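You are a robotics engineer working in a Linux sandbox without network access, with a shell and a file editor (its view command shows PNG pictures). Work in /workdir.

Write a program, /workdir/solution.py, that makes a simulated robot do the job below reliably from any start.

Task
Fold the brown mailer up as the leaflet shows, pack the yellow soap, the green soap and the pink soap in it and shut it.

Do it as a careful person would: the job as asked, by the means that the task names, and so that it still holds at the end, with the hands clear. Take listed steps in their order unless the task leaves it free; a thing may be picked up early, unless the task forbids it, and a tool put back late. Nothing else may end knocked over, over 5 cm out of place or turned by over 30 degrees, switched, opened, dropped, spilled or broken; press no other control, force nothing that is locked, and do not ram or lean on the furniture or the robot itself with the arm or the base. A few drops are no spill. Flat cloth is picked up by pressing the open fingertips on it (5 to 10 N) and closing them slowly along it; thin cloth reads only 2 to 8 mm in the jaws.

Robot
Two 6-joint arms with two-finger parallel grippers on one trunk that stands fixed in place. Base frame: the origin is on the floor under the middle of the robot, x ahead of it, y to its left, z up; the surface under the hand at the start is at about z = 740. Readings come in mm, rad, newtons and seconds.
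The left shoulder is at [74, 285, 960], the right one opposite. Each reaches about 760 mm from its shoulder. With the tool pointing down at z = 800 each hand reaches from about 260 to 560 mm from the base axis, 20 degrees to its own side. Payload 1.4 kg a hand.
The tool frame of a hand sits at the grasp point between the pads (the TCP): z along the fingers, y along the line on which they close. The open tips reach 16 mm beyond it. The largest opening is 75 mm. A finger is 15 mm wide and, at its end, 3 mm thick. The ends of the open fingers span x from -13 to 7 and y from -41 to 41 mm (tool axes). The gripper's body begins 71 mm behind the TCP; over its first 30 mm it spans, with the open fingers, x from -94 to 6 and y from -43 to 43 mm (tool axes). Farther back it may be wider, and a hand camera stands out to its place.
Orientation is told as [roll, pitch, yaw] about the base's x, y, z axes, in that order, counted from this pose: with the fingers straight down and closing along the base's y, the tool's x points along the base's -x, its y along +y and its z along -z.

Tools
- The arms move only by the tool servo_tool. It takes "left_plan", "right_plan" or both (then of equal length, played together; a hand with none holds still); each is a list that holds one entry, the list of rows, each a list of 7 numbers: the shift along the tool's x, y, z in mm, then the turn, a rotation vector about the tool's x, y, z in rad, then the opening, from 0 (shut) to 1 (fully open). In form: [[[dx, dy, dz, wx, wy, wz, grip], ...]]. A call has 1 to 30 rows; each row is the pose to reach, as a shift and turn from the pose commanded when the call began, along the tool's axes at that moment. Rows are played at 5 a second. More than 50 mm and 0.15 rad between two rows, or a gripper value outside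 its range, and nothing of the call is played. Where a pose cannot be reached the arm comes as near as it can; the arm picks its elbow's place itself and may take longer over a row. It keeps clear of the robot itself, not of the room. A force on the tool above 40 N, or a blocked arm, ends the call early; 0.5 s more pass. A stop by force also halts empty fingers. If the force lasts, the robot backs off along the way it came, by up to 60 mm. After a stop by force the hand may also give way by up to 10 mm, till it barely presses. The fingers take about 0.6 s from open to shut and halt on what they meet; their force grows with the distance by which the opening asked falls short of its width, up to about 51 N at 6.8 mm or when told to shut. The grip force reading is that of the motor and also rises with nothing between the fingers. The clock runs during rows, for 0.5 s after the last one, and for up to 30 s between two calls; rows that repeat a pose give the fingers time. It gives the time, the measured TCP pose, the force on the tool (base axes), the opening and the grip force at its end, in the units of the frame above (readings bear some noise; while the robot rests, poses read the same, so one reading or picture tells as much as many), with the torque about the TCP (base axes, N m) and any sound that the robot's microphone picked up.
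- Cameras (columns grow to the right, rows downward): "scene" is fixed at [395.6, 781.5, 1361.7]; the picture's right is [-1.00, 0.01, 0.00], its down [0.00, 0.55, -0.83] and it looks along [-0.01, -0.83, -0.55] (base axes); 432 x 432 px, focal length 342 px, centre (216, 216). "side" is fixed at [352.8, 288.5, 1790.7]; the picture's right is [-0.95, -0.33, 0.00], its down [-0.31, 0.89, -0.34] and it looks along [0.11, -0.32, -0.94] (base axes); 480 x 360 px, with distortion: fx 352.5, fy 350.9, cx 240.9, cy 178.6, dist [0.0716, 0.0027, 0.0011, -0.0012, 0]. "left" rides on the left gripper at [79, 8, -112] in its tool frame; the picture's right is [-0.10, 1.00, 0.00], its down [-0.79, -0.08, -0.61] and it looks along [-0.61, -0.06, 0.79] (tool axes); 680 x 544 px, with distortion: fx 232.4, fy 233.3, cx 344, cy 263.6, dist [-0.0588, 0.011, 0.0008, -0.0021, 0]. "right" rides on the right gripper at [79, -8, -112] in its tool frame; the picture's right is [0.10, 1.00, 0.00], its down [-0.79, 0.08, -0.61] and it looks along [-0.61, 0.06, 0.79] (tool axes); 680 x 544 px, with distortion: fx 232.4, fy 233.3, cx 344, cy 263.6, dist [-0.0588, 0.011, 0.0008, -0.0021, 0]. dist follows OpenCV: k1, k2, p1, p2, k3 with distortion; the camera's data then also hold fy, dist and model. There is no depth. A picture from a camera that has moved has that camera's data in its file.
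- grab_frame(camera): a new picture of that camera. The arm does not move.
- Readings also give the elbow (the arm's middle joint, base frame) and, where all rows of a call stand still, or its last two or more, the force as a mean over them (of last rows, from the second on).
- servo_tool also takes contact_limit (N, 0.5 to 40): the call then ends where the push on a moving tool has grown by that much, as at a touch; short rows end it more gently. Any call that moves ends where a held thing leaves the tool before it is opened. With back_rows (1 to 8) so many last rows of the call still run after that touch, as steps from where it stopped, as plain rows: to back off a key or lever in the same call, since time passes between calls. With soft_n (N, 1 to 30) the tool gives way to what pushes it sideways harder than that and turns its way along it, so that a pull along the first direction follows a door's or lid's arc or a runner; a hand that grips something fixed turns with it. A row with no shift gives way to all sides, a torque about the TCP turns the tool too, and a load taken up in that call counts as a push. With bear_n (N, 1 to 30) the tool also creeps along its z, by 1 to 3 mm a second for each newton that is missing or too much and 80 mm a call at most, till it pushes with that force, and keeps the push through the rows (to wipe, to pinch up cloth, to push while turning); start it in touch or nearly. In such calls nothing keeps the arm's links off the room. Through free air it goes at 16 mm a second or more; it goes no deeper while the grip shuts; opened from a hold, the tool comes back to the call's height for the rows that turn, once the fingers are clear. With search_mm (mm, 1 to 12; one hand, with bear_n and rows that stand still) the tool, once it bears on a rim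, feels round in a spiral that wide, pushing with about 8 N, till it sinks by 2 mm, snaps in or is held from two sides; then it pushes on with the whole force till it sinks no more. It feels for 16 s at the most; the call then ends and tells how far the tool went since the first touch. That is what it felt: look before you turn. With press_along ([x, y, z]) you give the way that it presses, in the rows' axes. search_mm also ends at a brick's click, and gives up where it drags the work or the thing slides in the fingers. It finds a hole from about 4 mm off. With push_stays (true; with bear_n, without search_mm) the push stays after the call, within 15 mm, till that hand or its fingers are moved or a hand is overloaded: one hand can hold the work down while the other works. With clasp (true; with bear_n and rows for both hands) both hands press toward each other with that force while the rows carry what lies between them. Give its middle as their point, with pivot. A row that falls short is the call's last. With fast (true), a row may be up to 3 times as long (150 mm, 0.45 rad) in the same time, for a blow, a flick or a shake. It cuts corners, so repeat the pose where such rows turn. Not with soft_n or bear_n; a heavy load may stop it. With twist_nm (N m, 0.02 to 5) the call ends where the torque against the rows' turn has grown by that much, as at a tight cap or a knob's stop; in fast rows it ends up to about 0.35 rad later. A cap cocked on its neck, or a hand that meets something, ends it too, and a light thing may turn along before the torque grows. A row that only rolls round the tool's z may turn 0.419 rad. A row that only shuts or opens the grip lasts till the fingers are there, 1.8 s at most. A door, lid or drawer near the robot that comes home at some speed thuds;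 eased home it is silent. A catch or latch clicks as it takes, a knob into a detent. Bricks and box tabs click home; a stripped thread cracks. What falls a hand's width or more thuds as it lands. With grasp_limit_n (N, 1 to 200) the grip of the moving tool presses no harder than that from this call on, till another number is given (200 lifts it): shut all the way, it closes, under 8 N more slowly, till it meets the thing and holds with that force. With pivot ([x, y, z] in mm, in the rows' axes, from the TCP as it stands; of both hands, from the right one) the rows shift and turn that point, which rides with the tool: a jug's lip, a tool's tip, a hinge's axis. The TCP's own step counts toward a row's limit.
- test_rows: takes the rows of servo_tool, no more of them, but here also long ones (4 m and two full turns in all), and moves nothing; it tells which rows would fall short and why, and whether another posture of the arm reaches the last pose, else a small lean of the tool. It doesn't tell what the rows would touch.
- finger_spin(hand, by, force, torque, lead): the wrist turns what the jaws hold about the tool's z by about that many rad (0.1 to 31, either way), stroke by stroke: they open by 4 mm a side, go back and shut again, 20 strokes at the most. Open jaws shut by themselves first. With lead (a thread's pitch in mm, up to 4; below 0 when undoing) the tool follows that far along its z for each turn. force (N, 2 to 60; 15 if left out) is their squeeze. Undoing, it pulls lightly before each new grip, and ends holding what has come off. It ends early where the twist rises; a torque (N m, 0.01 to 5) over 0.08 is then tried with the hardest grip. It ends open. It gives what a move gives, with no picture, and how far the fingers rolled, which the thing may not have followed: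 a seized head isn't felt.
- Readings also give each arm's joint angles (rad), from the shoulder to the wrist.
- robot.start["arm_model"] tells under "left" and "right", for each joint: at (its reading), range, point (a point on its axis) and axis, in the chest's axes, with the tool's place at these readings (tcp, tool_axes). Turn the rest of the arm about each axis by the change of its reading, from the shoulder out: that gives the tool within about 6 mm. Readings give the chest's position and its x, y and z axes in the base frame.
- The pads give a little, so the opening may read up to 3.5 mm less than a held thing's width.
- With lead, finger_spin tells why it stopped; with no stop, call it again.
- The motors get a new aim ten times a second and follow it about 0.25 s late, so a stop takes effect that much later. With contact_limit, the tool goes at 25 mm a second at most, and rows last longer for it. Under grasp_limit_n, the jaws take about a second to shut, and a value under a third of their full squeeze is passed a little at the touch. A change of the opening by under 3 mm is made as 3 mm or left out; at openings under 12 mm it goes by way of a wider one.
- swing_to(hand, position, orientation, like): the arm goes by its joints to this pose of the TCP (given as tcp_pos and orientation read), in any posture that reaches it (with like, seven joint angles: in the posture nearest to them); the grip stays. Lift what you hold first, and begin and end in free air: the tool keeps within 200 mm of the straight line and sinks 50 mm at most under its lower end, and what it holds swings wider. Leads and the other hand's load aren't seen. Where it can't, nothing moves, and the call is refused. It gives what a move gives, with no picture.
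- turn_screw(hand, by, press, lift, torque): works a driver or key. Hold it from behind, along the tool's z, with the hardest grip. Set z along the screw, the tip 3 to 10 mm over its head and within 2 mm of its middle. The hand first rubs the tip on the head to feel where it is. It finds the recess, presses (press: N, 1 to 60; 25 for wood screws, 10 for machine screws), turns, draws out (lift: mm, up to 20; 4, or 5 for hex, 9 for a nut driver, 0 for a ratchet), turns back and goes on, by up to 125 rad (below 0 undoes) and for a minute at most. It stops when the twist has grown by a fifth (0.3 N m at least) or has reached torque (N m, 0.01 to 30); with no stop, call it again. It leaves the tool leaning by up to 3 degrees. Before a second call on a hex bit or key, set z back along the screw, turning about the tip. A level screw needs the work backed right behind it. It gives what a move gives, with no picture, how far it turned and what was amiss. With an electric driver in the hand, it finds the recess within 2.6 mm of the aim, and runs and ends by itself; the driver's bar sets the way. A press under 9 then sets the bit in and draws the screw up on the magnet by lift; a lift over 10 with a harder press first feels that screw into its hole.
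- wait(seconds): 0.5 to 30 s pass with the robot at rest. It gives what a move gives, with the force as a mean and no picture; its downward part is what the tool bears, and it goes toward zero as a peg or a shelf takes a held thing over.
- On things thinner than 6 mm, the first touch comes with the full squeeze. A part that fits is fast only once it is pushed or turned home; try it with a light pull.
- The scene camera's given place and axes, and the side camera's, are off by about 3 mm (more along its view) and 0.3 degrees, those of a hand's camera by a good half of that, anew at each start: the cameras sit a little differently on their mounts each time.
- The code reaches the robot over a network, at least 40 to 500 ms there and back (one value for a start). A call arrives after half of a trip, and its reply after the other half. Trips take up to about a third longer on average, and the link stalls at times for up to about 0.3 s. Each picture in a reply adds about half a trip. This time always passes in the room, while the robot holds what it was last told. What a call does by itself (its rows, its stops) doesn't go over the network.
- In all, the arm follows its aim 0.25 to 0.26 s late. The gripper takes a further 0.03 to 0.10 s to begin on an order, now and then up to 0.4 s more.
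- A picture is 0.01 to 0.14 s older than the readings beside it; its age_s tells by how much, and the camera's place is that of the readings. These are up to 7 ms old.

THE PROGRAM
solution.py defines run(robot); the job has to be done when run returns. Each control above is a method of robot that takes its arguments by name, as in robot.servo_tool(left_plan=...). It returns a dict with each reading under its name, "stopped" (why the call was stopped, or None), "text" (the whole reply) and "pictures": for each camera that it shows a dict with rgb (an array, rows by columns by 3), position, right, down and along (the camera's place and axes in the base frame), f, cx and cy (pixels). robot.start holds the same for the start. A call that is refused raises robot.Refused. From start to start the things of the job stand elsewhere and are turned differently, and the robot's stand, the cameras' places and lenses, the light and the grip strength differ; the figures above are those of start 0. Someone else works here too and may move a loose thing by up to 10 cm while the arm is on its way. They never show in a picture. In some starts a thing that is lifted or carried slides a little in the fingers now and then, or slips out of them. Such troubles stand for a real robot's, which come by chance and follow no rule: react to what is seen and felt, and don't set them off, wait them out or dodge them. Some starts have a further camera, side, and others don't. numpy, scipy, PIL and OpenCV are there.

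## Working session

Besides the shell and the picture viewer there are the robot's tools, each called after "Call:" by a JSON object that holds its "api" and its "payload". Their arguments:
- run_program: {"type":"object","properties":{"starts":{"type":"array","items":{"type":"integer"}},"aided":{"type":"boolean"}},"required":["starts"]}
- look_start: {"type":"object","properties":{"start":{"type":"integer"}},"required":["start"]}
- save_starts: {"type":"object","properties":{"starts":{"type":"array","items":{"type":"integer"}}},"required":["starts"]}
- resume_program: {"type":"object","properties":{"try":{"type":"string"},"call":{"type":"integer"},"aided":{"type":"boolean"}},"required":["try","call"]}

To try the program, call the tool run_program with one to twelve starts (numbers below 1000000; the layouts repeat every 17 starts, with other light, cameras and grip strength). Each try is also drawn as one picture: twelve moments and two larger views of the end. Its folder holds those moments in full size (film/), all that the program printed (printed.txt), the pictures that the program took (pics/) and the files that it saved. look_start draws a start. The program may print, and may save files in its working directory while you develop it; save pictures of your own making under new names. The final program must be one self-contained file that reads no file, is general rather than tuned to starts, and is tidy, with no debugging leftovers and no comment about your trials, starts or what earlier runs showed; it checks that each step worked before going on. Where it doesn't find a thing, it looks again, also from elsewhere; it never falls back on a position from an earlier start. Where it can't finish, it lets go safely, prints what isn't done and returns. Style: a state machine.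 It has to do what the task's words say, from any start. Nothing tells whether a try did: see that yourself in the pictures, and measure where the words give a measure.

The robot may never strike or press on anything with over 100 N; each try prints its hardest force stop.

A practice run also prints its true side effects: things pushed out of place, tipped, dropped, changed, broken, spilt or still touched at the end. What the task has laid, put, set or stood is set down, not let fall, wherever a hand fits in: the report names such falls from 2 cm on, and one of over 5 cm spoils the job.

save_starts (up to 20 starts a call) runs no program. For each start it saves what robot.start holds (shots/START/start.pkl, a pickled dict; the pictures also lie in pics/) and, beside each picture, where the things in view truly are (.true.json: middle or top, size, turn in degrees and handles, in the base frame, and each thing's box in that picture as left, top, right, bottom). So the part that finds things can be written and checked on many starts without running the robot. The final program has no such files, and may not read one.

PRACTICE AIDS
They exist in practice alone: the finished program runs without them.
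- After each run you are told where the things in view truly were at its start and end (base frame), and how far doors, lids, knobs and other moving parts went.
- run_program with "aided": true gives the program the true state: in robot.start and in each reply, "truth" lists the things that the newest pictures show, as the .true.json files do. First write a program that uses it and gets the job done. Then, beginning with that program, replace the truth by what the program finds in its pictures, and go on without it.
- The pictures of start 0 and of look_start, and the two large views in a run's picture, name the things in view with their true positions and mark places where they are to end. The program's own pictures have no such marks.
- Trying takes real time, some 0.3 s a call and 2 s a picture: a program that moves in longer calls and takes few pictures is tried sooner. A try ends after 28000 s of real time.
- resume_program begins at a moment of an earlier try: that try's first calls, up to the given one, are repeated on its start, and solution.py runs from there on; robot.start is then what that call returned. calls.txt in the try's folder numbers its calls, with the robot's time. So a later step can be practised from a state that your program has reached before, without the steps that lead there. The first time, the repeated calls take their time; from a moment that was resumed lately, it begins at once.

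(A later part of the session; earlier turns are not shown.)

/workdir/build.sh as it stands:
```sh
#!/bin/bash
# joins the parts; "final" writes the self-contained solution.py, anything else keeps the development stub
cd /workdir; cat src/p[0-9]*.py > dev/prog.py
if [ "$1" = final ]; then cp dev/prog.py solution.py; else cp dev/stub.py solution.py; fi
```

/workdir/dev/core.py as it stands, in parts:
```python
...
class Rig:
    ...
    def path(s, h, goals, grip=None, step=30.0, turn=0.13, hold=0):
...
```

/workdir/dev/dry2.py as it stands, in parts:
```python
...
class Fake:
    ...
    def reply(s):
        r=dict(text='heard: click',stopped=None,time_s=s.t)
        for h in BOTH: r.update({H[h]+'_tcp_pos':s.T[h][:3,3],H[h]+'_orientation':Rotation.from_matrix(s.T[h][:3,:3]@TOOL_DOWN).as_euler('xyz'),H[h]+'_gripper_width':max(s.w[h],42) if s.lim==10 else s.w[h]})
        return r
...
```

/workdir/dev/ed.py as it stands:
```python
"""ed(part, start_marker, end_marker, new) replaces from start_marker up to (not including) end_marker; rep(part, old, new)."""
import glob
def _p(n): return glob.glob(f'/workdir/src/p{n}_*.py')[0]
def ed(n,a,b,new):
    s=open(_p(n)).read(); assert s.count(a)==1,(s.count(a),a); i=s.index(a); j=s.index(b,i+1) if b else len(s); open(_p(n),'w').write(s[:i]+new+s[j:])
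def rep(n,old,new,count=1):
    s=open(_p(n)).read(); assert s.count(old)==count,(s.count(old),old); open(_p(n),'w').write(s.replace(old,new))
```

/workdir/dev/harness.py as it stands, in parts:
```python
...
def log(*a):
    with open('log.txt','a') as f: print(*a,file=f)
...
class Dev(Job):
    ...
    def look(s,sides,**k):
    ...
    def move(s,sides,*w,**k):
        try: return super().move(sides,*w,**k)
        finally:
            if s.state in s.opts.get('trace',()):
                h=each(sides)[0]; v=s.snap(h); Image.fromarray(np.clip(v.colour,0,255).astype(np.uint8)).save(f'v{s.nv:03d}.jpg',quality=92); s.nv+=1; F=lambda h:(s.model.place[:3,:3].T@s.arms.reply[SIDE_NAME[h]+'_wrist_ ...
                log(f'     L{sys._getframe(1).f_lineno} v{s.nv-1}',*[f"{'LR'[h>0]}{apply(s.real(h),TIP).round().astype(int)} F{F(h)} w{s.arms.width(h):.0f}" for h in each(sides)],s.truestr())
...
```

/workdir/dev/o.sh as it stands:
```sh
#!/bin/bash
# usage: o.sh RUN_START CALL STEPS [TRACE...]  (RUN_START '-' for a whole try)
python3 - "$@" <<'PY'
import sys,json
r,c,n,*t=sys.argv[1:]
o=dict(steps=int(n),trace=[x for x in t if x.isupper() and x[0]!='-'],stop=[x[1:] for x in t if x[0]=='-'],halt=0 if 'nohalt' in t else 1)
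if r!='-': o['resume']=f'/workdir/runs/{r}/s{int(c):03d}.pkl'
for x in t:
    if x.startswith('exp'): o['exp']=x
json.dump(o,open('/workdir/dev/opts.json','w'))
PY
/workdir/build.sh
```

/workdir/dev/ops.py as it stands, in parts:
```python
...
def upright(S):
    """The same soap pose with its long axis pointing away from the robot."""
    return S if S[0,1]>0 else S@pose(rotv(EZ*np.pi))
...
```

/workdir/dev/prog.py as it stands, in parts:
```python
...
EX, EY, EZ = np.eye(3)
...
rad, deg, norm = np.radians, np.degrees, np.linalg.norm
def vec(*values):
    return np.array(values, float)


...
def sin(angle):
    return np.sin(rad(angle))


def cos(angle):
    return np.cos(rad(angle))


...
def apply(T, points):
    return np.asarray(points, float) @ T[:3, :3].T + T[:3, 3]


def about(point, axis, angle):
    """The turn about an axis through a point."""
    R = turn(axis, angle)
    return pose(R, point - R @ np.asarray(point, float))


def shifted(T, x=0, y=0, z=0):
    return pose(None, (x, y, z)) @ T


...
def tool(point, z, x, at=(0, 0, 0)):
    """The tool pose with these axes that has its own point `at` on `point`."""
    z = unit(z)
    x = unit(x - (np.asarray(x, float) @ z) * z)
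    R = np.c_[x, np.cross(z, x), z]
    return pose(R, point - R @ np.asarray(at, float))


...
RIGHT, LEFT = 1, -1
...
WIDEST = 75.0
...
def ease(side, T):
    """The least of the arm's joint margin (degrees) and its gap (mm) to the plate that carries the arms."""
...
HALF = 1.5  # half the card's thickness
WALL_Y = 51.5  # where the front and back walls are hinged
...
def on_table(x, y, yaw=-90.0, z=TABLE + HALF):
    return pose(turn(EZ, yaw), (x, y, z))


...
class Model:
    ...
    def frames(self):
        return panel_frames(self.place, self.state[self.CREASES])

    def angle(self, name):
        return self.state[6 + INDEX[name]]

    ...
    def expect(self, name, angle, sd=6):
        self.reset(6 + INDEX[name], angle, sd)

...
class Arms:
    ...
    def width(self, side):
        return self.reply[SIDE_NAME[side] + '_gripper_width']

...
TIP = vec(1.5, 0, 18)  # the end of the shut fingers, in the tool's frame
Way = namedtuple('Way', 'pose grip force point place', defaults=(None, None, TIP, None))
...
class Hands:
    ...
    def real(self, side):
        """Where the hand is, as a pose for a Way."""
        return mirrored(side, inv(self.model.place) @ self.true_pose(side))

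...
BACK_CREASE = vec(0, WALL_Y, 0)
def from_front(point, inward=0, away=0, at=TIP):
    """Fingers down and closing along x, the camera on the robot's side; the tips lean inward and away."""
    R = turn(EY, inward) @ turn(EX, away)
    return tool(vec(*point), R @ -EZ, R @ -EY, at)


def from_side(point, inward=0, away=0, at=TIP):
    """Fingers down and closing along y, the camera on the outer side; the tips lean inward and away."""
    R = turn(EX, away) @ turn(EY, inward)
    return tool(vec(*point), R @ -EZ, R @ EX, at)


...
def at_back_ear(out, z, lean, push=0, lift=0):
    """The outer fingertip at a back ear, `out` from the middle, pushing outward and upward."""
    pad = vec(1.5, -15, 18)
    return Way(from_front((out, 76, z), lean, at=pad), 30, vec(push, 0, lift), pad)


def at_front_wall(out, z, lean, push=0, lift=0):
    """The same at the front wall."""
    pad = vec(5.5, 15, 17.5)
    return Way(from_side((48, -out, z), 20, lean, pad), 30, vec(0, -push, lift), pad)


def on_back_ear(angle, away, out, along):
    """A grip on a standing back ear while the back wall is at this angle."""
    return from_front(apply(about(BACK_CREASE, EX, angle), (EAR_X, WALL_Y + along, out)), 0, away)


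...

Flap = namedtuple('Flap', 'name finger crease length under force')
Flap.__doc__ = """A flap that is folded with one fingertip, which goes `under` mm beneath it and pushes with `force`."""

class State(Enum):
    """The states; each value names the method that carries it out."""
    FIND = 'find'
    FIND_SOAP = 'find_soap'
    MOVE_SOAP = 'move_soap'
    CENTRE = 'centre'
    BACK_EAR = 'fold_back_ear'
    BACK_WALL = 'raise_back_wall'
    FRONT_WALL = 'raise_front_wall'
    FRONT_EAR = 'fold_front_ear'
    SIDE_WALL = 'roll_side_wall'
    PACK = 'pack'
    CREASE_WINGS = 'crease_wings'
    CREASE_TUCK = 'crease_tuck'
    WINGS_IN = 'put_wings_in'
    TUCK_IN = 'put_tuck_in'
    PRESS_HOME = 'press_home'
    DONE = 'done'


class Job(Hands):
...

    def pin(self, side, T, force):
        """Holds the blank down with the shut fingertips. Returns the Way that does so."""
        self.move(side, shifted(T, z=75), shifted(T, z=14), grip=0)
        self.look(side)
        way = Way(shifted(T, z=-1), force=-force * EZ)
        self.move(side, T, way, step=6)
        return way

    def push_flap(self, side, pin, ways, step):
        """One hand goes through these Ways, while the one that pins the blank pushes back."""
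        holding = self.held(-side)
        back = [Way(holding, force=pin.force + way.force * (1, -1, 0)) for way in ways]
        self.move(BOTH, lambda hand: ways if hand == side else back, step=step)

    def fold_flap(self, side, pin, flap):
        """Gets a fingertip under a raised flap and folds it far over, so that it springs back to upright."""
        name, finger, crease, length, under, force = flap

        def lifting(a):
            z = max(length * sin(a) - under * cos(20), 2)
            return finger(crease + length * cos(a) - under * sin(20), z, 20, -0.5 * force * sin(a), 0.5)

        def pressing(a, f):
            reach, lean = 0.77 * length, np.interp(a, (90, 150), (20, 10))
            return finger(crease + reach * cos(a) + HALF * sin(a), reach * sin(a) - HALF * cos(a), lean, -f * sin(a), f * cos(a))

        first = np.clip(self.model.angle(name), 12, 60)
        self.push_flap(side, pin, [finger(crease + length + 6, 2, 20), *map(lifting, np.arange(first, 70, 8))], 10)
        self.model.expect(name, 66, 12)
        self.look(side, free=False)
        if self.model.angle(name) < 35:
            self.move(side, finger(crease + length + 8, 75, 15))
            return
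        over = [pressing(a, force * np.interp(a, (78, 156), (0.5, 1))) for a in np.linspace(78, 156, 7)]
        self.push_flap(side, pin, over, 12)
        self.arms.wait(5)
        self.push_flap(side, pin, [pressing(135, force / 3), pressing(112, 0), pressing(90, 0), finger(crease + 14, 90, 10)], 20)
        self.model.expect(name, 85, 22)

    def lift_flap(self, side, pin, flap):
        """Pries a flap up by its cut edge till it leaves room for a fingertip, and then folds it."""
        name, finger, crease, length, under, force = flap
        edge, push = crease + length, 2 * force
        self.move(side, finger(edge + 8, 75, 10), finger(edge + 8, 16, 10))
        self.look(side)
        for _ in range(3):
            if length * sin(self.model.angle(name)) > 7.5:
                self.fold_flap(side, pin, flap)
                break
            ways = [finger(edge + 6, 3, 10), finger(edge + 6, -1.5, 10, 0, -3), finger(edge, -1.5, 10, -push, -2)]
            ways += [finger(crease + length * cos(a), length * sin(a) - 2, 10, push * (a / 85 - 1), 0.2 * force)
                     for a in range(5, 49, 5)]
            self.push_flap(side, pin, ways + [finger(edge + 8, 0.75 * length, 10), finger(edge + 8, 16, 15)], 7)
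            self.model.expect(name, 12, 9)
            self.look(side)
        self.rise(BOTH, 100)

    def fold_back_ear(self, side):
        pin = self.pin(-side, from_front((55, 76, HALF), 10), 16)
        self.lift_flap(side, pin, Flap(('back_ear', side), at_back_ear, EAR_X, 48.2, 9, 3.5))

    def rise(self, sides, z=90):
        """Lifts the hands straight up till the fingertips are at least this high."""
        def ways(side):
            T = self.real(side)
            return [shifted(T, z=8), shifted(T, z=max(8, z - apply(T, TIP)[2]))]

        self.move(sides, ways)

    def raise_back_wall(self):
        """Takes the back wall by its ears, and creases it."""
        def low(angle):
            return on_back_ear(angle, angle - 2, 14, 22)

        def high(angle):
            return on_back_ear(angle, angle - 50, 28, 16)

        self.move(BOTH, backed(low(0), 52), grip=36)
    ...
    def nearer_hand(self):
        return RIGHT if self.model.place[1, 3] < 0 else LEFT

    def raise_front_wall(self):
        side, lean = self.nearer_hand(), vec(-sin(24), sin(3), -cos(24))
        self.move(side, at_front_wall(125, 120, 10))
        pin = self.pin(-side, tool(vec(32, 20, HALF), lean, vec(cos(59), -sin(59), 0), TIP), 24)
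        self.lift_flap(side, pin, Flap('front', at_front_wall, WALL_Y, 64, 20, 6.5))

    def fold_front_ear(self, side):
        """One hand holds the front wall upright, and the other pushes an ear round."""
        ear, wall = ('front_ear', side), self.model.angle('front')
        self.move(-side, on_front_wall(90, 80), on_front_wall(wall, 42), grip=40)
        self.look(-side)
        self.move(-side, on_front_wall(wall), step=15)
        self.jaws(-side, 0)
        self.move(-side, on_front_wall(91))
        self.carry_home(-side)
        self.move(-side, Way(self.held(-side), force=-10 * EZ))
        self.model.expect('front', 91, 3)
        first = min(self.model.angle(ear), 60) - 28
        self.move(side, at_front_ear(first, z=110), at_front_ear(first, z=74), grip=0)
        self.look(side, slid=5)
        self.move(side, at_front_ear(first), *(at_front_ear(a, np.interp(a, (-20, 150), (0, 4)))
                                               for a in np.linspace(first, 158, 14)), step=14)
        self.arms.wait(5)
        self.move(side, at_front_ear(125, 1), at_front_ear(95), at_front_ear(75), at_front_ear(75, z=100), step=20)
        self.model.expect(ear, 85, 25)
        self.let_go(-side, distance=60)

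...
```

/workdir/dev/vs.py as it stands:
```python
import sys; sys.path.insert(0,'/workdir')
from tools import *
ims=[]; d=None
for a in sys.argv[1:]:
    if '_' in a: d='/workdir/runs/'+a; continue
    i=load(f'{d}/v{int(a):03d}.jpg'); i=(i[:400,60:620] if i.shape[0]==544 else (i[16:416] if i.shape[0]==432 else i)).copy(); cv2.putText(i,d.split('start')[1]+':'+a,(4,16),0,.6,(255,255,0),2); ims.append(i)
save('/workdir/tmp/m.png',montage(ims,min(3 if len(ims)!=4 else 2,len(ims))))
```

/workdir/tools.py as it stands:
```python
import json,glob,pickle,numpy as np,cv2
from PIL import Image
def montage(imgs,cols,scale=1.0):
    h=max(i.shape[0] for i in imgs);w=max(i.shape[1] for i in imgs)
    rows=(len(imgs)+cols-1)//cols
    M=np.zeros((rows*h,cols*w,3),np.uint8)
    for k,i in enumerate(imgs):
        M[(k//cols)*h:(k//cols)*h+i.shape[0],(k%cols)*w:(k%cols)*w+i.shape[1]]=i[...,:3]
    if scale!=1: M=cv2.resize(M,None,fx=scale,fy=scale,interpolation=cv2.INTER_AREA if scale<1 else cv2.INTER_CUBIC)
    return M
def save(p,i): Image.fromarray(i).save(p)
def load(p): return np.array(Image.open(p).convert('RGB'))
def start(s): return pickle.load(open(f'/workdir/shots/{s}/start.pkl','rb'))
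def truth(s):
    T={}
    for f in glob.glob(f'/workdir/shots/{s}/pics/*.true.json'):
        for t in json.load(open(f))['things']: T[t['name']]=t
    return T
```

Call:
{"api": "resume_program", "payload": {"try": "086_start3", "call": 135, "aided": true}}

```text
start 3: the program ran to its end; ended at 299 s after 34 calls; force stops 0; side effects: none; picture: runs/088_start3/film.png
truly, at the start (base frame, mm): brown mailer middle [288.0, -18.0, 741.0], turned -116.0 degrees; yellow soap middle [309.0, 285.0, 748.0], turned -110.0 degrees; brown mailer inside top [292.0, -20.0, 743.0], turned -116.0 degrees; green soap middle [285.0, -373.0, 748.0], turned -63.0 degrees; pink soap middle [374.0, -386.0, 748.0], turned -96.0 degrees; brown mailer front wall middle [214.0, 18.0, 741.0], turned to 0.0 degrees (shut 90.0, open 0.0); brown mailer right lid wing middle [389.0, -188.0, 741.0], turned to 0.0 degrees (shut 90.0, open 0.0); brown mailer back wall middle [363.0, -54.0, 741.0], turned to -0.0 degrees (shut 90.0, open 0.0); brown mailer left front ear middle [265.0, 123.0, 741.0], turned to -0.0 degrees (shut 90.0, open 0.0); brown mailer left outer wall middle [344.0, 99.0, 741.0], turned to -0.0 degrees (shut 90.0, open 0.0); brown mailer right back ear middle [311.0, -159.0, 741.0], turned to 0.0 degrees (shut 90.0, open 0.0); brown mailer left back ear middle [413.0, 53.0, 741.0], turned to 0.0 degrees (shut 90.0, open 0.0); brown mailer right front ear middle [164.0, -89.0, 741.0], turned to -0.0 degrees (shut 90.0, open 0.0); brown mailer left wall top middle [359.0, 131.0, 741.0], turned to -0.0 degrees (shut 90.0, open 0.0); brown mailer right outer wall middle [232.0, -135.0, 741.0], turned to -0.0 degrees (shut 90.0, open 0.0);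 brown mailer right inner wall middle [202.0, -197.0, 741.0], turned to -0.0 degrees (shut 90.0, open 0.0)
truly, at the end (base frame, mm): brown mailer middle [412.0, -25.0, 741.0], turned -85.0 degrees; yellow soap middle [309.0, 285.0, 748.0], turned -110.0 degrees; brown mailer inside top [416.0, -25.0, 743.0], turned -85.0 degrees; green soap middle [285.0, -373.0, 748.0], turned -63.0 degrees; pink soap middle [374.0, -386.0, 748.0], turned -96.0 degrees; brown mailer left back ear middle [460.0, 74.0, 779.0], turned to 90.1 degrees (shut 90.0, open 0.0); brown mailer left wall top middle [398.0, 139.0, 742.0], turned to 0.1 degrees (shut 90.0, open 0.0); brown mailer left inner wall middle [395.0, 173.0, 742.0], turned to -0.0 degrees (shut 90.0, open 0.0); brown mailer left lid wing middle [533.0, 96.0, 822.0], turned to 0.0 degrees (shut 90.0, open 0.0); brown mailer left outer wall middle [401.0, 104.0, 742.0], turned to 0.1 degrees (shut 90.0, open 0.0); brown mailer right wall top middle [426.0, -189.0, 742.0], turned to -0.0 degrees (shut 90.0, open 0.0); brown mailer right back ear middle [476.0, -115.0, 779.0], turned to 89.8 degrees (shut 90.0, open 0.0); brown mailer right inner wall middle [429.0, -223.0, 742.0], turned to -0.0 degrees (shut 90.0, open 0.0); brown mailer right outer wall middle [423.0, -155.0, 742.0], turned to 0.0 degrees (shut 90.0, open 0.0); brown mailer right front ear middle [341.0, -149.0, 742.0], turned to 0.1 degrees (shut 90.0, open 0.0); brown mailer left front ear middle [321.0, 85.0, 742.0], turned to 0.4 degrees (shut 90.0, open 0.0)
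truly, parts that move: brown mailer front wall turns from 90 (shut) to 0 (open) degrees: 0 at the start, 0 to 1.1 on the way, 0.7 at the end; brown mailer right lid wing turns from 90 (shut) to 0 (open) degrees: 0 at the start, 0 to 0 on the way, 0 at the end; brown mailer back wall turns from 90 (shut) to 0 (open) degrees: -0 at the start, -0 to 46.4 on the way, 46 at the end; brown mailer left front ear turns from 90 (shut) to 0 (open) degrees: -0 at the start, -0 to 0.4 on the way, 0.4 at the end; brown mailer left outer wall turns from 90 (shut) to 0 (open) degrees: -0 at the start, -0 to 0.3 on the way, 0.1 at the end; brown mailer right back ear turns from 90 (shut) to 0 (open) degrees: 0 at the start, 0 to 89.8 on the way, 89.8 at the end; brown mailer left back ear turns from 90 (shut) to 0 (open) degrees: 0 at the start, 0 to 90.1 on the way, 90.1 at the end; brown mailer right front ear turns from 90 (shut) to 0 (open) degrees: -0 at the start, -0 to 0.1 on the way, 0.1 at the end
```

```bash
cd /workdir; cat runs/088_start3/log.txt | cut -c1-200
```

```text
== FRONT_WALL [] call 135 t=238
     L1482 v0 R[  45 -113  123] F[-2  3  0] w30 box(402,-24,-91) beL=90 beR=90
     L1384 v1 L[33 15 18] F[ 0 -1  1] w0 box(402,-24,-91) back=46
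  pin  v2 L[32 21 16] lag3 jump2 ag77 box(402,-24,-91)
     L1387 v3 L[37 18 -1] F[ 0 -2 17] w0 box(402,-24,-91)
     L1425 v4 R[  50 -114   18] F[1 0 2] w30 box(402,-24,-91)
  lift_flap  v5 R[  48 -110   17] lag1 jump4 ag84 box(402,-24,-91)
     L1394 v6 R[  46 -112   19] F[1 1 3] w30 L[35 19  0] F[-2  0 15] w0 box(406,-25,-89)
  lift_flap  v7 R[  41 -115   18] lag2 jump5 ag83 box(406,-25,-89)
     L1394 v8 R[  45 -111   20] F[0 1 2] w30 L[34 17 -1] F[-2  0 16] w0 box(409,-25,-87)
  lift_flap  v9 R[  40 -115   21] lag1 jump6 ag84 box(409,-25,-87)
     L1394 v10 R[  44 -111   20] F[0 0 3] w30 L[33 15  0] F[ 0  0 16] w0 box(412,-26,-85)
  lift_flap  v11 R[  40 -113   21] lag1 jump6 ag83 box(412,-26,-85)
     L1449 v12 R[  36 -109  101] F[ 0  0 -1] w30 L[30 15 97] F[ 0  0 -2] w0 box(412,-25,-85)
     L1274 v13 R[161 -40 169] F[-1 -4  0] w75 L[161 -12 169] F[-1  1 -1] w75 box(412,-25,-85)
  survey  v14 R[157 -43 172] lag3 jump4 v15 L[163 -14 170] lag1 jump2 ag71/80 box(412,-25,-85) beL=90 beR=90
== FRONT_WALL [] call 169 t=298
stopped
```

```bash
cd /workdir; cat > dev/exp3.py <<'E'
from harness import *
def go(s):
    s.state='X'; s.opts['trace']=['X']; side=RIGHT
    X=26
    def finger(out,z,lean,push=0,lift=0):
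        pad=vec(1.5,15,18); return Way(from_side((X,-out,z),4,lean,pad),30,vec(0,-push,lift),pad)
    s.move(side,finger(125,120,10))
    lean=vec(-sin(24),sin(3),-cos(24))
    pin=s.pin(-side,tool(vec(-X,15,HALF),lean,vec(cos(30),-sin(30),0),TIP),24)
    crease,length,force=WALL_Y,64,6.5; edge,push=crease+length,13
    s.move(side,finger(edge+8,75,10),finger(edge+8,16,10)); s.look(side)
    P=lambda *w: s.push_flap(side,pin,list(w),7)
    P(finger(edge+6,3,10),finger(edge+6,-1.5,10,0,-4))
    P(finger(edge,-1.5,10,-push/2,-4)); P(finger(edge,-1.5,10,-push,-3))
    for A in ((2,4),(7,10),(15,20),(25,30,35),(40,45)):
        P(*[finger(crease+length*cos(a),length*sin(a)-2,10,push*(a/85-1),0.2*force*min(1,a/10)) for a in A])
    P(finger(edge+8,48,10),finger(edge+8,16,15))
E
dev/o.sh 086_start3 135 1 exp3
```

```text
(no output)
```

Call:
{"api": "resume_program", "payload": {"try": "086_start3", "call": 135, "aided": true}}

```text
start 3: the program ran to its end; ended at 247 s after 4 calls; force stops 0; side effects: none; picture: runs/089_start3/film.png
truly, at the start (base frame, mm): brown mailer middle [288.0, -18.0, 741.0], turned -116.0 degrees; yellow soap middle [309.0, 285.0, 748.0], turned -110.0 degrees; brown mailer inside top [292.0, -20.0, 743.0], turned -116.0 degrees; green soap middle [285.0, -373.0, 748.0], turned -63.0 degrees; pink soap middle [374.0, -386.0, 748.0], turned -96.0 degrees; brown mailer front wall middle [214.0, 18.0, 741.0], turned to 0.0 degrees (shut 90.0, open 0.0); brown mailer right lid wing middle [389.0, -188.0, 741.0], turned to 0.0 degrees (shut 90.0, open 0.0); brown mailer back wall middle [363.0, -54.0, 741.0], turned to -0.0 degrees (shut 90.0, open 0.0); brown mailer left front ear middle [265.0, 123.0,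 741.0], turned to -0.0 degrees (shut 90.0, open 0.0); brown mailer left outer wall middle [344.0, 99.0, 741.0], turned to -0.0 degrees (shut 90.0, open 0.0); brown mailer right back ear middle [311.0, -159.0, 741.0], turned to 0.0 degrees (shut 90.0, open 0.0); brown mailer left back ear middle [413.0, 53.0, 741.0], turned to 0.0 degrees (shut 90.0, open 0.0); brown mailer right front ear middle [164.0, -89.0, 741.0], turned to -0.0 degrees (shut 90.0, open 0.0); brown mailer left wall top middle [359.0, 131.0, 741.0], turned to -0.0 degrees (shut 90.0, open 0.0); brown mailer right outer wall middle [232.0, -135.0, 741.0], turned to -0.0 degrees (shut 90.0, open 0.0); brown mailer right inner wall middle [202.0, -197.0, 741.0], turned to -0.0 degrees (shut 90.0, open 0.0)
truly, at the end (base frame, mm): brown mailer middle [402.0, -24.0, 741.0], turned -91.0 degrees; yellow soap middle [309.0, 285.0, 748.0], turned -110.0 degrees; brown mailer inside top [406.0, -24.0, 743.0], turned -91.0 degrees; green soap middle [285.0, -373.0, 748.0], turned -63.0 degrees; pink soap middle [374.0, -386.0, 748.0], turned -96.0 degrees; brown mailer back wall middle [476.0, -25.0, 764.0], turned to 46.4 degrees (shut 90.0, open 0.0); brown mailer right back ear middle [457.0, -120.0, 779.0], turned to 89.8 degrees (shut 90.0, open 0.0); brown mailer lid middle [533.0, -26.0, 822.0], turned to -1.3 degrees (shut 90.0, open 0.0); brown mailer left back ear middle [459.0, 70.0, 779.0], turned to 90.1 degrees (shut 90.0, open 0.0); brown mailer front wall middle [320.0, -24.0, 742.0], turned to 1.1 degrees (shut 90.0, open 0.0); brown mailer right outer wall middle [401.0, -154.0, 742.0], turned to 0.1 degrees (shut 90.0, open 0.0); brown mailer right lid wing middle [531.0, -136.0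, 822.0], turned to 0.0 degrees (shut 90.0, open 0.0); brown mailer right front ear middle [320.0, -141.0, 742.0], turned to 0.1 degrees (shut 90.0, open 0.0); brown mailer right wall top middle [401.0, -189.0, 742.0], turned to -0.0 degrees (shut 90.0, open 0.0); brown mailer left outer wall middle [404.0, 106.0, 742.0], turned to 0.3 degrees (shut 90.0, open 0.0); brown mailer left lid wing middle [534.0, 84.0, 822.0], turned to 0.0 degrees (shut 90.0, open 0.0)
truly, parts that move: brown mailer front wall turns from 90 (shut) to 0 (open) degrees: 0 at the start, 0 to 1.1 on the way, 1.1 at the end; brown mailer right lid wing turns from 90 (shut) to 0 (open) degrees: 0 at the start, 0 to 0 on the way, 0 at the end; brown mailer back wall turns from 90 (shut) to 0 (open) degrees: -0 at the start, -0 to 46.4 on the way, 46.4 at the end; brown mailer left front ear turns from 90 (shut) to 0 (open) degrees: -0 at the start, -0 to 0.4 on the way, 0.4 at the end; brown mailer left outer wall turns from 90 (shut) to 0 (open) degrees: -0 at the start, -0 to 0.3 on the way, 0.3 at the end; brown mailer right back ear turns from 90 (shut) to 0 (open) degrees: 0 at the start, 0 to 89.8 on the way, 89.8 at the end; brown mailer left back ear turns from 90 (shut) to 0 (open) degrees: 0 at the start, 0 to 90.1 on the way, 90.1 at the end; brown mailer right front ear turns from 90 (shut) to 0 (open) degrees: -0 at the start, -0 to 0.1 on the way, 0.1 at the end
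```

```bash
cd /workdir; cat runs/089_start3/log.txt | cut -c1-200; python3 dev/vs.py 089_start3 6 8 10
```

```text
     L7 v0 R[  25 -109  123] F[ 3 -1  1] w30 box(402,-24,-91) beL=90 beR=90 back=46
     > 138 left hand out of reach, approached as far as the arm can: row 9 (row 9: the arm would meet the other arm; short by 23.0 mm and 0.017 rad)
     L1384 v1 L[-26  14  70] F[ 3 -5  0] w0 box(402,-24,-91)
Traceback (most recent call last):
  File "/workdir/dev/harness.py", line 86, in run
    if 'exp' in opts: __import__(opts['exp']).go(job)
                      ~~~~~~~~~~~~~~~~~~~~~~~~~~^^^^^
  File "/workdir/dev/exp3.py", line 9, in go
    pin=s.pin(-side,tool(vec(-X,15,HALF),lean,vec(cos(30),-sin(30),0),TIP),24)
  File "/workdir/dev/prog.py", line 1384, in pin
    self.move(side, shifted(T, z=75), shifted(T, z=14), grip=0)
    ~~~~~~~~~^^^^^^^^^^^^^^^^^^^^^^^^^^^^^^^^^^^^^^^^^^^^^^^^^^
  File "/workdir/dev/harness.py", line 57, in move
    try: return super().move(sides,*w,**k)
                ~~~~~~~~~~~~^^^^^^^^^^^^^^
  File "/workdir/dev/prog.py", line 1011, in move
    raise Trouble(ended)
prog.Trouble: out of reach
Traceback (most recent call last):
  File "/workdir/dev/vs.py", line 6, in <module>
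    i=load(f'{d}/v{int(a):03d}.jpg'); i=(i[:400,60:620] if i.shape[0]==544 else (i[16:416] if i.shape[0]==432 else i)).copy(); cv2.putText(i,d.split('start')[1]+':'+a,(4,16),0,.6,(255,255,0),2); ims.append(i)
  File "/workdir/tools.py", line 12, in load
    def load(p): return np.array(Image.open(p).convert('RGB'))
                                 ~~~~~~~~~~^^^
FileNotFoundError: [Errno 2] No such file or directory: '/workdir/runs/089_start3/v006.jpg'
```

View /workdir/tmp/m.png

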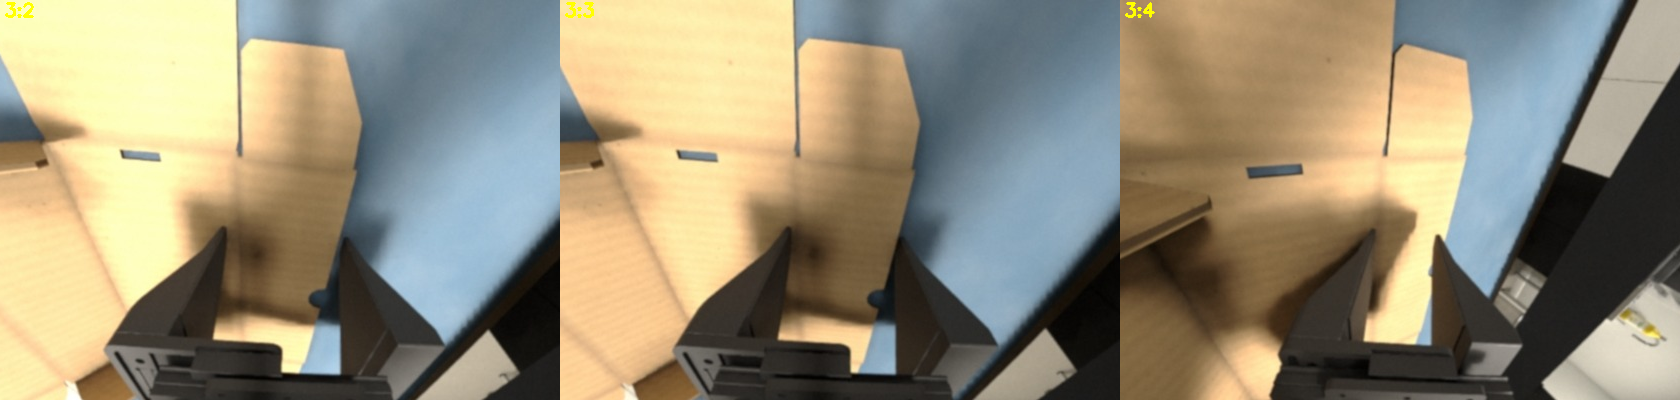

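```bash
cd /workdir; cat > dev/exp3.py <<'E'
from harness import *
def go(s):
    s.state='X'; s.opts['trace']=['X']; side=RIGHT; inner=115.5+3.5-74
    def pinch(grip,lean,z,force=0):
        pad=vec(1.5,-grip/2,17.5)
        return Way(from_side((50,-inner,z),0,lean,pad),force=-force*EZ,point=pad)
    L=6.5; F=24
    s.move(side,pinch(74,L,110),pinch(74,L,16),grip=74); s.look(side)
    s.move(side,pinch(74,L,5),pinch(74,L,0,F),step=7)
    s.move(side,pinch(70.5,L,0,F),grip=0,grasp_limit_n=10)
    for l in (3,0,-3,-7,-12,-20,-28,-34):
        s.move(side,pinch(70.5,l,0,F)); R=s.real(side); log('   lean',l,deg(np.arctan2(R[1,2],-R[2,2])).round(1),'tips',apply(R,[(1.5,k*s.arms.width(side)/2,17.5) for k in (-1,1)])[:,1:].ravel(),'gf',s.arms.reply['right_grip_force'],'front',s.robot.true.get('front'))
    s.move(side,pinch(70.5,-34,0,12),grip=WIDEST,grasp_limit_n=200)
    s.move(side,pinch(70.5,-30,14),pinch(74,0,70))
E
dev/o.sh 086_start3 135 1 exp3
```

```text
(no output)
```

Call:
{"api": "resume_program", "payload": {"try": "086_start3", "call": 135, "aided": true}}

```text
start 3: the program ran to its end; ended at 270 s after 28 calls; force stops 0; side effects: none; picture: runs/090_start3/film.png
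truly, at the start (base frame, mm): brown mailer middle [288.0, -18.0, 741.0], turned -116.0 degrees; yellow soap middle [309.0, 285.0, 748.0], turned -110.0 degrees; brown mailer inside top [292.0, -20.0, 743.0], turned -116.0 degrees; green soap middle [285.0, -373.0, 748.0], turned -63.0 degrees; pink soap middle [374.0, -386.0, 748.0], turned -96.0 degrees; brown mailer front wall middle [214.0, 18.0, 741.0], turned to 0.0 degrees (shut 90.0, open 0.0); brown mailer right lid wing middle [389.0, -188.0, 741.0], turned to 0.0 degrees (shut 90.0, open 0.0); brown mailer back wall middle [363.0, -54.0, 741.0], turned to -0.0 degrees (shut 90.0, open 0.0); brown mailer left front ear middle [265.0, 123.0, 741.0], turned to -0.0 degrees (shut 90.0, open 0.0); brown mailer left outer wall middle [344.0, 99.0, 741.0], turned to -0.0 degrees (shut 90.0, open 0.0); brown mailer right back ear middle [311.0, -159.0, 741.0], turned to 0.0 degrees (shut 90.0, open 0.0); brown mailer left back ear middle [413.0, 53.0, 741.0], turned to 0.0 degrees (shut 90.0, open 0.0); brown mailer right front ear middle [164.0, -89.0, 741.0], turned to -0.0 degrees (shut 90.0, open 0.0); brown mailer left wall top middle [359.0, 131.0, 741.0], turned to -0.0 degrees (shut 90.0, open 0.0); brown mailer right outer wall middle [232.0, -135.0, 741.0], turned to -0.0 degrees (shut 90.0, open 0.0); brown mailer right inner wall middle [202.0, -197.0, 741.0], turned to -0.0 degrees (shut 90.0, open 0.0)
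truly, at the end (base frame, mm): brown mailer middle [415.0, -26.0, 741.0], turned -92.0 degrees; yellow soap middle [309.0, 285.0, 748.0], turned -110.0 degrees; brown mailer inside top [419.0, -26.0, 743.0], turned -92.0 degrees; green soap middle [285.0, -373.0, 748.0], turned -63.0 degrees; pink soap middle [374.0, -386.0, 748.0], turned -96.0 degrees; brown mailer front wall middle [332.0, -23.0, 743.0], turned to 2.3 degrees (shut 90.0, open 0.0); brown mailer right front ear middle [329.0, -141.0, 743.0], turned to 0.1 degrees (shut 90.0, open 0.0); brown mailer right outer wall middle [410.0, -156.0, 742.0], turned to 0.2 degrees (shut 90.0, open 0.0); brown mailer right back ear middle [468.0, -123.0, 779.0], turned to 89.8 degrees (shut 90.0, open 0.0); brown mailer right wall top middle [409.0, -191.0, 742.0], turned to -0.0 degrees (shut 90.0, open 0.0); brown mailer back wall middle [488.0, -29.0, 764.0], turned to 45.1 degrees (shut 90.0, open 0.0); brown mailer left front ear middle [337.0, 94.0, 743.0], turned to 0.4 degrees (shut 90.0, open 0.0); brown mailer left wall top middle [420.0, 139.0, 742.0], turned to 0.1 degrees (shut 90.0, open 0.0); brown mailer left inner wall middle [422.0, 172.0, 742.0], turned to -0.0 degrees (shut 90.0, open 0.0); brown mailer left back ear middle [475.0, 67.0, 779.0], turned to 90.1 degrees (shut 90.0, open 0.0); brown mailer left outer wall middle [419.0, 104.0, 742.0], turned to 0.2 degrees (shut 90.0, open 0.0)
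truly, parts that move: brown mailer front wall turns from 90 (shut) to 0 (open) degrees: 0 at the start, 0 to 16.1 on the way, 2.3 at the end; brown mailer right lid wing turns from 90 (shut) to 0 (open) degrees: 0 at the start, 0 to 0 on the way, 0 at the end; brown mailer back wall turns from 90 (shut) to 0 (open) degrees: -0 at the start, -0 to 46.4 on the way, 45.1 at the end; brown mailer left front ear turns from 90 (shut) to 0 (open) degrees: -0 at the start, -0 to 0.4 on the way, 0.4 at the end; brown mailer left outer wall turns from 90 (shut) to 0 (open) degrees: -0 at the start, -0 to 0.3 on the way, 0.2 at the end; brown mailer right back ear turns from 90 (shut) to 0 (open) degrees: 0 at the start, 0 to 89.8 on the way, 89.8 at the end; brown mailer left back ear turns from 90 (shut) to 0 (open) degrees: 0 at the start, 0 to 90.1 on the way, 90.1 at the end; brown mailer right front ear turns from 90 (shut) to 0 (open) degrees: -0 at the start, -0 to 0.1 on the way, 0.1 at the end
```

```bash
cd /workdir; cat runs/090_start3/log.txt | cut -c1-150
```

```text
     L8 v0 R[ 52 -87  13] F[0 0 1] w74 box(402,-24,-91) beR=90 back=46 beL=90
  go  v1 R[ 51 -83   9] lag3 jump3 ag64 box(402,-24,-91)
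     L9 v2 R[ 52 -89  -3] F[ 0  6 29] w73 box(402,-24,-91)
     L10 v3 R[ 52 -95  -4] F[-1  3 29] w56 box(400,-24,-91)
     L12 v4 R[ 51 -92  -1] F[-1 -3 23] w56 box(399,-24,-91)
   lean 3 0.6 tips [ -64.3   -0.6 -119.8   -1.2] gf 6.4 front 1.8
     L12 v5 R[ 51 -92   1] F[-1 -3 20] w56 box(400,-24,-91) front=5
   lean 0 -2.4 tips [ -63.9   -0.1 -119.4    2.2] gf 6.5 front 4.8
     L12 v6 R[ 51 -92   3] F[ 1 -1 17] w56 box(400,-24,-91) front=8
   lean -3 -5.5 tips [ -64.1    0.6 -119.3    6. ] gf 6.7 front 7.7
     L12 v7 R[ 52 -91   5] F[ 0 -2 19] w56 box(400,-24,-91) front=11
   lean -7 -9.4 tips [ -63.6    1.2 -118.4   10.3] gf 6.1 front 11.4
     L12 v8 R[ 52 -90   8] F[ 1 -4 15] w55 box(400,-24,-91) front=16
   lean -12 -14.2 tips [ -63.3    1.9 -116.7   15.4] gf 12.0 front 16.1
     L12 v9 R[ 50 -85   9] F[ 1 -3  8] w45 box(400,-24,-91) front=1
   lean -20 -21.7 tips [ -63.6    1.6 -105.2   18.2] gf 0.1 front 0.9
     L12 v10 R[ 46 -74   7] F[ 3 -5  3] w18 box(402,-22,-93)
   lean -28 -27.4 tips [-66.1   3.5 -82.2  11.9] gf 0.1 front 2.2
     L12 v11 R[ 41 -63   3] F[ 3 -4  4] w0 box(407,-20,-93)
   lean -34 -30.8 tips [-63.2   3.9 -63.2   3.9] gf 0.1 front 2.3
     L13 v12 R[ 46 -86  26] F[-2 -2  6] w74 box(411,-24,-93)
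     L14 v13 R[ 50 -86  69] F[-2  2 -1] w75 box(415,-26,-92)
```

```bash
cd /workdir; cat > dev/u13.py <<'E'
import sys; sys.path[:0]=['/workdir/dev']
from prog import *
for hx in (390,405,420):
  P=on_table(hx,0)
  for inward in (10,20,30):
    print(hx,inward,[[round(ease(1,P@from_side((48,-out,3),inward,lean))) for out in (128,100)] for lean in (20,28,35,42)])
P=on_table(415,0)
for along in (80,100,120):
  print(along,[[round(ease(1,P@from_front(apply(about(BACK_CREASE,EX,a),(55,WALL_Y+along,HALF)),15,away))) for a in (50,28)] for away in (5,15,25)])
E
python3 dev/u13.py
```

```text
390 10 [[23, 44], [-3, 22], [-26, -1], [-37, -20]]
390 20 [[18, 34], [-4, 22], [-26, -1], [-37, -19]]
390 30 [[15, 26], [-4, 21], [-25, 2], [-37, -16]]
405 10 [[36, 46], [9, 36], [-13, 14], [-33, -5]]
405 20 [[33, 36], [10, 31], [-13, 14], [-32, -4]]
405 30 [[24, 29], [10, 24], [-11, 7], [-28, -15]]
420 10 [[44, 48], [23, 43], [1, 29], [-18, 10]]
420 20 [[35, 39], [24, 33], [1, 25], [-17, 1]]
420 30 [[26, 31], [22, 26], [4, 13], [-16, -11]]
80 [[25, 6], [47, 45], [65, 64]]
100 [[3, -2], [42, 34], [61, 56]]
120 [[-2, -2], [34, 17], [56, 48]]
```

```bash
cd /workdir; cat > tmp/e.py <<'E'
import sys; sys.path[:0]=['/workdir/dev']
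from ed import *
ed(5,'def at_front_wall(','def on_back_ear','''def at_front_wall(out, z, lean, push=0, lift=0, grip=30):
    """The same at the front wall."""
    pad = vec(5.5, grip / 2, 17.5)
    return Way(from_side((48, -out, z), 20, lean, pad), grip, vec(0, -push, lift), pad)


''')
ed(6,"Flap = namedtuple","class State(Enum):","")
ed(6,"    def pin(self, side, T, force):","    def push_flap",'''    def pin(self, side, T, force):
        """Holds the blank down with the shut fingertips. Returns the Way that does so."""
        way = Way(shifted(T, z=-1), force=-force * EZ)
        self.move(side, T, way, step=7)
        return way

''')
rep(6,'''    def fold_flap(self, side, pin, flap):
        """Gets a fingertip under a raised flap and folds it far over, so that it springs back to upright."""
        name, finger, crease, length, under, force = flap

''','''    def fold_flap(self, side, pin, name, finger, crease, length, under, force):
        """With a fingertip `under` a raised flap, folds it far over, so that it springs back to upright."""
''')
rep(6,"[finger(crease + length + 6, 2, 20), *map(lifting, np.arange(first, 70, 8))], 10)","[lifting(a) for a in np.arange(first, 70, 8)], 10)")
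ed(6,"    def lift_flap(self","    def rise(self",'''    def fold_back_ear(self, side):
        """Pries an ear up by its cut edge till it leaves room for a fingertip, and then folds it."""
        ear, length, spot = ('back_ear', side), 48.2, from_front((55, 76, HALF), 10)
        edge = EAR_X + length
        self.move(BOTH, lambda hand: [at_back_ear(edge + 8, z, 10) if hand == side else Way(shifted(spot, z=z), 0) for z in (75, 16)])
        self.look(BOTH)
        pin = self.pin(-side, spot, 16)
        for _ in range(3):
            if self.model.angle(ear) > 9:
                self.move(side, at_back_ear(edge + 6, 2, 20), step=10)
                self.fold_flap(side, pin, ear, at_back_ear, EAR_X, length, 9, 3.5)
                break
            ways = [at_back_ear(edge + 6, 3, 10), at_back_ear(edge + 6, -1.5, 10, 0, -3), at_back_ear(edge, -1.5, 10, -7, -2)]
            ways += [at_back_ear(EAR_X + np.sqrt(length ** 2 - z ** 2), z - 2, 10, z / 9 - 7) for z in range(4, 37, 4)]
            self.push_flap(side, pin, ways + [at_back_ear(edge + 8, 36, 10), at_back_ear(edge + 8, 16, 15)], 7)
            self.model.expect(ear, 12, 9)
            self.look(side)
        self.rise(BOTH)

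''')
ed(6,"    def raise_front_wall(self):","    def fold_front_ear",'''    def raise_front_wall(self):
        """One hand tips the blank by its lid, so that the other gets under the front wall; then it pins the floor."""
        side, spot = self.nearer_hand(), tool(vec(32, 20, HALF), vec(-sin(24), sin(3), -cos(24)), vec(cos(59), -sin(59), 0), TIP)

        def on_back(tip, y=0, z=0):
            point = apply(inv(self.model.place) @ self.model.frames[INDEX['lid']], (55, 160, HALF))
            return Way(from_front(apply(about(BACK_CREASE, EX, -tip), point) + (0, y, z), 15, 18), 0)

        def beside(out, z, lean=24):
            return at_front_wall(out, z, lean, grip=70)

        self.move(BOTH, lambda hand: [beside(128, 110, 10), beside(126, 16, 20)] if hand == side else [on_back(0, -40, 60), on_back(0, -14, 14)])
        self.look(BOTH)
        tip = 13 if self.model.angle('front') < 15 else 0
        self.move(-side, on_back(0), on_back(tip), step=8)
        self.move(side, beside(123, 3, 22), beside(102, 2), step=12)
        self.move(-side, on_back(0, -10, 10), shifted(spot, z=70), shifted(spot, z=16))
        pin = self.pin(-side, spot, 24)
        self.model.expect('front', max(self.model.angle('front'), 20), 9)
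        self.look(side, free=False)
        if self.model.angle('front') > 9:
            self.fold_flap(side, pin, 'front', at_front_wall, WALL_Y, 64, 20, 6)
        self.rise(BOTH, 110)

''')
E
python3 tmp/e.py; dev/o.sh 086_start3 135 4 FRONT_WALL
```

```text
(no output)
```

Call:
{"api": "resume_program", "payload": {"try": "086_start3", "call": 135, "aided": true}}

```text
start 3: the program ran to its end; ended at 337 s after 63 calls; force stops 1, the hardest at 42 N; side effects: order box lid is still touched; picture: runs/091_start3/film.png
truly, at the start (base frame, mm): brown mailer middle [288.0, -18.0, 741.0], turned -116.0 degrees; yellow soap middle [309.0, 285.0, 748.0], turned -110.0 degrees; brown mailer inside top [292.0, -20.0, 743.0], turned -116.0 degrees; green soap middle [285.0, -373.0, 748.0], turned -63.0 degrees; pink soap middle [374.0, -386.0, 748.0], turned -96.0 degrees; brown mailer front wall middle [214.0, 18.0, 741.0], turned to 0.0 degrees (shut 90.0, open 0.0); brown mailer right lid wing middle [389.0, -188.0, 741.0], turned to 0.0 degrees (shut 90.0, open 0.0); brown mailer back wall middle [363.0, -54.0, 741.0], turned to -0.0 degrees (shut 90.0, open 0.0); brown mailer left front ear middle [265.0, 123.0, 741.0], turned to -0.0 degrees (shut 90.0, open 0.0); brown mailer left outer wall middle [344.0, 99.0, 741.0], turned to -0.0 degrees (shut 90.0, open 0.0); brown mailer right back ear middle [311.0, -159.0, 741.0], turned to 0.0 degrees (shut 90.0, open 0.0); brown mailer left back ear middle [413.0, 53.0, 741.0], turned to 0.0 degrees (shut 90.0, open 0.0); brown mailer right front ear middle [164.0, -89.0, 741.0], turned to -0.0 degrees (shut 90.0, open 0.0); brown mailer left wall top middle [359.0, 131.0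, 741.0], turned to -0.0 degrees (shut 90.0, open 0.0); brown mailer right outer wall middle [232.0, -135.0, 741.0], turned to -0.0 degrees (shut 90.0, open 0.0); brown mailer right inner wall middle [202.0, -197.0, 741.0], turned to -0.0 degrees (shut 90.0, open 0.0)
truly, at the end (base frame, mm): brown mailer middle [410.0, -25.0, 751.0], turned -88.0 degrees; yellow soap middle [309.0, 285.0, 748.0], turned -110.0 degrees; brown mailer inside top [414.0, -25.0, 752.0], turned -88.0 degrees; green soap middle [285.0, -373.0, 748.0], turned -63.0 degrees; pink soap middle [374.0, -386.0, 748.0], turned -96.0 degrees; brown mailer left lid wing middle [552.0, 91.0, 801.0], turned to 0.0 degrees (shut 90.0, open 0.0); brown mailer front wall middle [328.0, -28.0, 766.0], turned to 0.0 degrees (shut 90.0, open 0.0); brown mailer lid middle [557.0, -19.0, 801.0], turned to -0.9 degrees (shut 90.0, open 0.0); brown mailer right front ear middle [334.0, -146.0, 766.0], turned to 0.1 degrees (shut 90.0, open 0.0); brown mailer left back ear middle [470.0, 72.0, 777.0], turned to 90.1 degrees (shut 90.0, open 0.0); brown mailer tuck flap middle [623.0, -17.0, 841.0], turned to 0.0 degrees (shut 90.0, open 0.0); brown mailer back wall middle [487.0, -22.0, 758.0], turned to 42.5 degrees (shut 90.0, open 0.0); brown mailer right outer wall middle [415.0, -155.0, 751.0], turned to 0.0 degrees (shut 90.0, open 0.0); mailer leaflet middle [689.0, 64.0, 873.0], turned -85.0 degrees; brown mailer right wall top middle [416.0, -190.0, 751.0], turned to -0.0 degrees (shut 90.0, open 0.0); brown mailer left outer wall middle [405.0, 105.0, 751.0], turned to 0.3 degrees (shut 90.0, open 0.0)
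truly, parts that move: brown mailer front wall turns from 90 (shut) to 0 (open) degrees: 0 at the start, 0 to 13.5 on the way, 0 at the end; brown mailer right lid wing turns from 90 (shut) to 0 (open) degrees: 0 at the start, 0 to 0 on the way, 0 at the end; brown mailer back wall turns from 90 (shut) to 0 (open) degrees: -0 at the start, -0 to 46.4 on the way, 42.5 at the end; brown mailer left front ear turns from 90 (shut) to 0 (open) degrees: -0 at the start, -0 to 0.4 on the way, 0.4 at the end; brown mailer left outer wall turns from 90 (shut) to 0 (open) degrees: -0 at the start, -0 to 0.8 on the way, 0.3 at the end; brown mailer right back ear turns from 90 (shut) to 0 (open) degrees: 0 at the start, 0 to 89.8 on the way, 89.8 at the end; brown mailer left back ear turns from 90 (shut) to 0 (open) degrees: 0 at the start, 0 to 90.1 on the way, 90.1 at the end; brown mailer right front ear turns from 90 (shut) to 0 (open) degrees: -0 at the start, -0 to 0.1 on the way, 0.1 at the end
raise_front_wall: stopped in row 3 (right hand): the force on the tool passed its limit at 42 N (the readings are from after the stop); the commanded pose is now the measured one
```

```bash
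cd /workdir; cat runs/091_start3/log.txt | cut -c1-170
```

```text
== FRONT_WALL [] call 135 t=238
     L1480 v0 R[  55 -103   25] F[0 1 1] w71 L[ 55 110  95] F[ 3 -5  0] w0 box(402,-24,-91) beL=90 back=46 beR=90
  raise_front_wa  v1 R[ 49 -91  27] lag2 jump5 v2 L[ 53 114  93] lag2 jump3 ag65/70 box(402,-24,-91)
     L1483 v3 L[ 55 140  62] F[ 3 -7  0] w0 box(404,-24,-91) tilt12
     L1484 v4 R[ 44 -70  17] F[ 1 -2  2] w71 box(404,-24,-91) tilt12
     L1485 v5 L[32 17 17] F[-1 -1  1] w0 box(403,-24,-91) tilt8
     L1381 v6 L[33 18 -1] F[-1  2 19] w0 box(403,-25,-90) front=14
  raise_front_wa  v7 R[ 43 -75  15] lag2 jump4 ag71 box(404,-25,-90)
     L1388 v8 R[ 43 -46  52] F[ 1 -1  1] w30 L[34 16 -1] F[ 1  0 17] w0 box(408,-26,-88) front=-0
  fold_flap  v9 R[ 41 -53  52] lag1 jump7 ag49 box(408,-26,-88) front=0~40
     L1388 v10 R[48 10 24] F[ 2 -3  2] w30 L[33 15 -1] F[-1  1 19] w0 box(408,-26,-88)
     L1388 v11 R[ 39 -42  95] F[ 0  0 -2] w30 L[33 16 -1] F[ 0  1 19] w0 box(408,-26,-88)
     L1438 v12 R[ 39 -40 110] F[ 0  1 -2] w30 L[ 30  21 111] F[-1  1 -1] w0 box(408,-25,-88)
     L1270 v13 R[161 -30 170] F[ 0 -4 -1] w75 L[162 -17 169] F[-1  3  0] w74 box(408,-25,-88)
  survey  v14 R[158 -32 172] lag1 jump1 v15 L[161 -18 170] lag1 jump1 ag71/79 box(408,-25,-88) beL=90 beR=90
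== FRONT_WALL [] call 166 t=287
     L1480 v16 R[  53 -106   22] F[0 1 1] w72 L[ 54 111  94] F[ 3 -6 -1] w0 box(408,-25,-88)
  raise_front_wa  v17 R[ 47 -93  25] lag3 jump3 v18 L[ 52 114  93] lag3 jump2 ag66/70 box(408,-25,-88)
     L1483 v19 L[ 56 140  61] F[ 4 -6 -1] w0 box(410,-25,-88) tilt12
     L1484 v20 R[ 51 -90  12] F[  6 -14  28] w72 box(410,-25,-88) tilt11
     L1485 v21 L[34 19 19] F[0 1 1] w0 box(408,-25,-88)
     L1381 v22 L[36 18 -2] F[ 0  1 20] w0 box(408,-25,-88)
  raise_front_wa  v23 R[ 48 -93  12] lag20 jump4 ag79 box(408,-25,-88)
     L1438 v24 R[ 41 -88 113] F[ 1  1 -2] w72 L[ 35  19 109] F[ 0  0 -2] w0 box(408,-25,-88)
     L1270 v25 R[161 -32 168] F[-1 -4  0] w75 L[162 -18 169] F[-1  4  0] w75 box(408,-25,-88)
  survey  v26 R[160 -32 170] lag2 jump1 v27 L[160 -17 169] lag2 jump2 ag71/80 box(408,-25,-88) beL=90 beR=90
== FRONT_WALL [] call 188 t=320
     L1480 v28 R[  57 -107   22] F[1 0 1] w72 L[ 53 111  93] F[ 3 -7  0] w0 box(408,-25,-88)
  raise_front_wa  v29 R[ 50 -94  25] lag5 jump3 v30 L[ 52 114  92] lag4 jump2 ag66/69 box(408,-25,-88)
     L1483 v31 L[ 55 142  58] F[ 4 -8 -1] w0 box(410,-25,-88) tilt13
     > 196 stopped in row 3 (right hand): the force on the tool passed its limit at 42 N (the readings are from after the stop); the commanded pose is now the measured on
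     L1484 v32 R[ 50 -93  12] F[ 0 -2 10] w72 box(410,-25,-88) tilt11 back=42
  !! TROUBLE Trouble('stopped in row 3 (right hand): the force on the tool passed its limit at 42 N (the readings are from after the stop); the commanded pose is now the 
   box(410,-25,-88) tilt11
stopped
```

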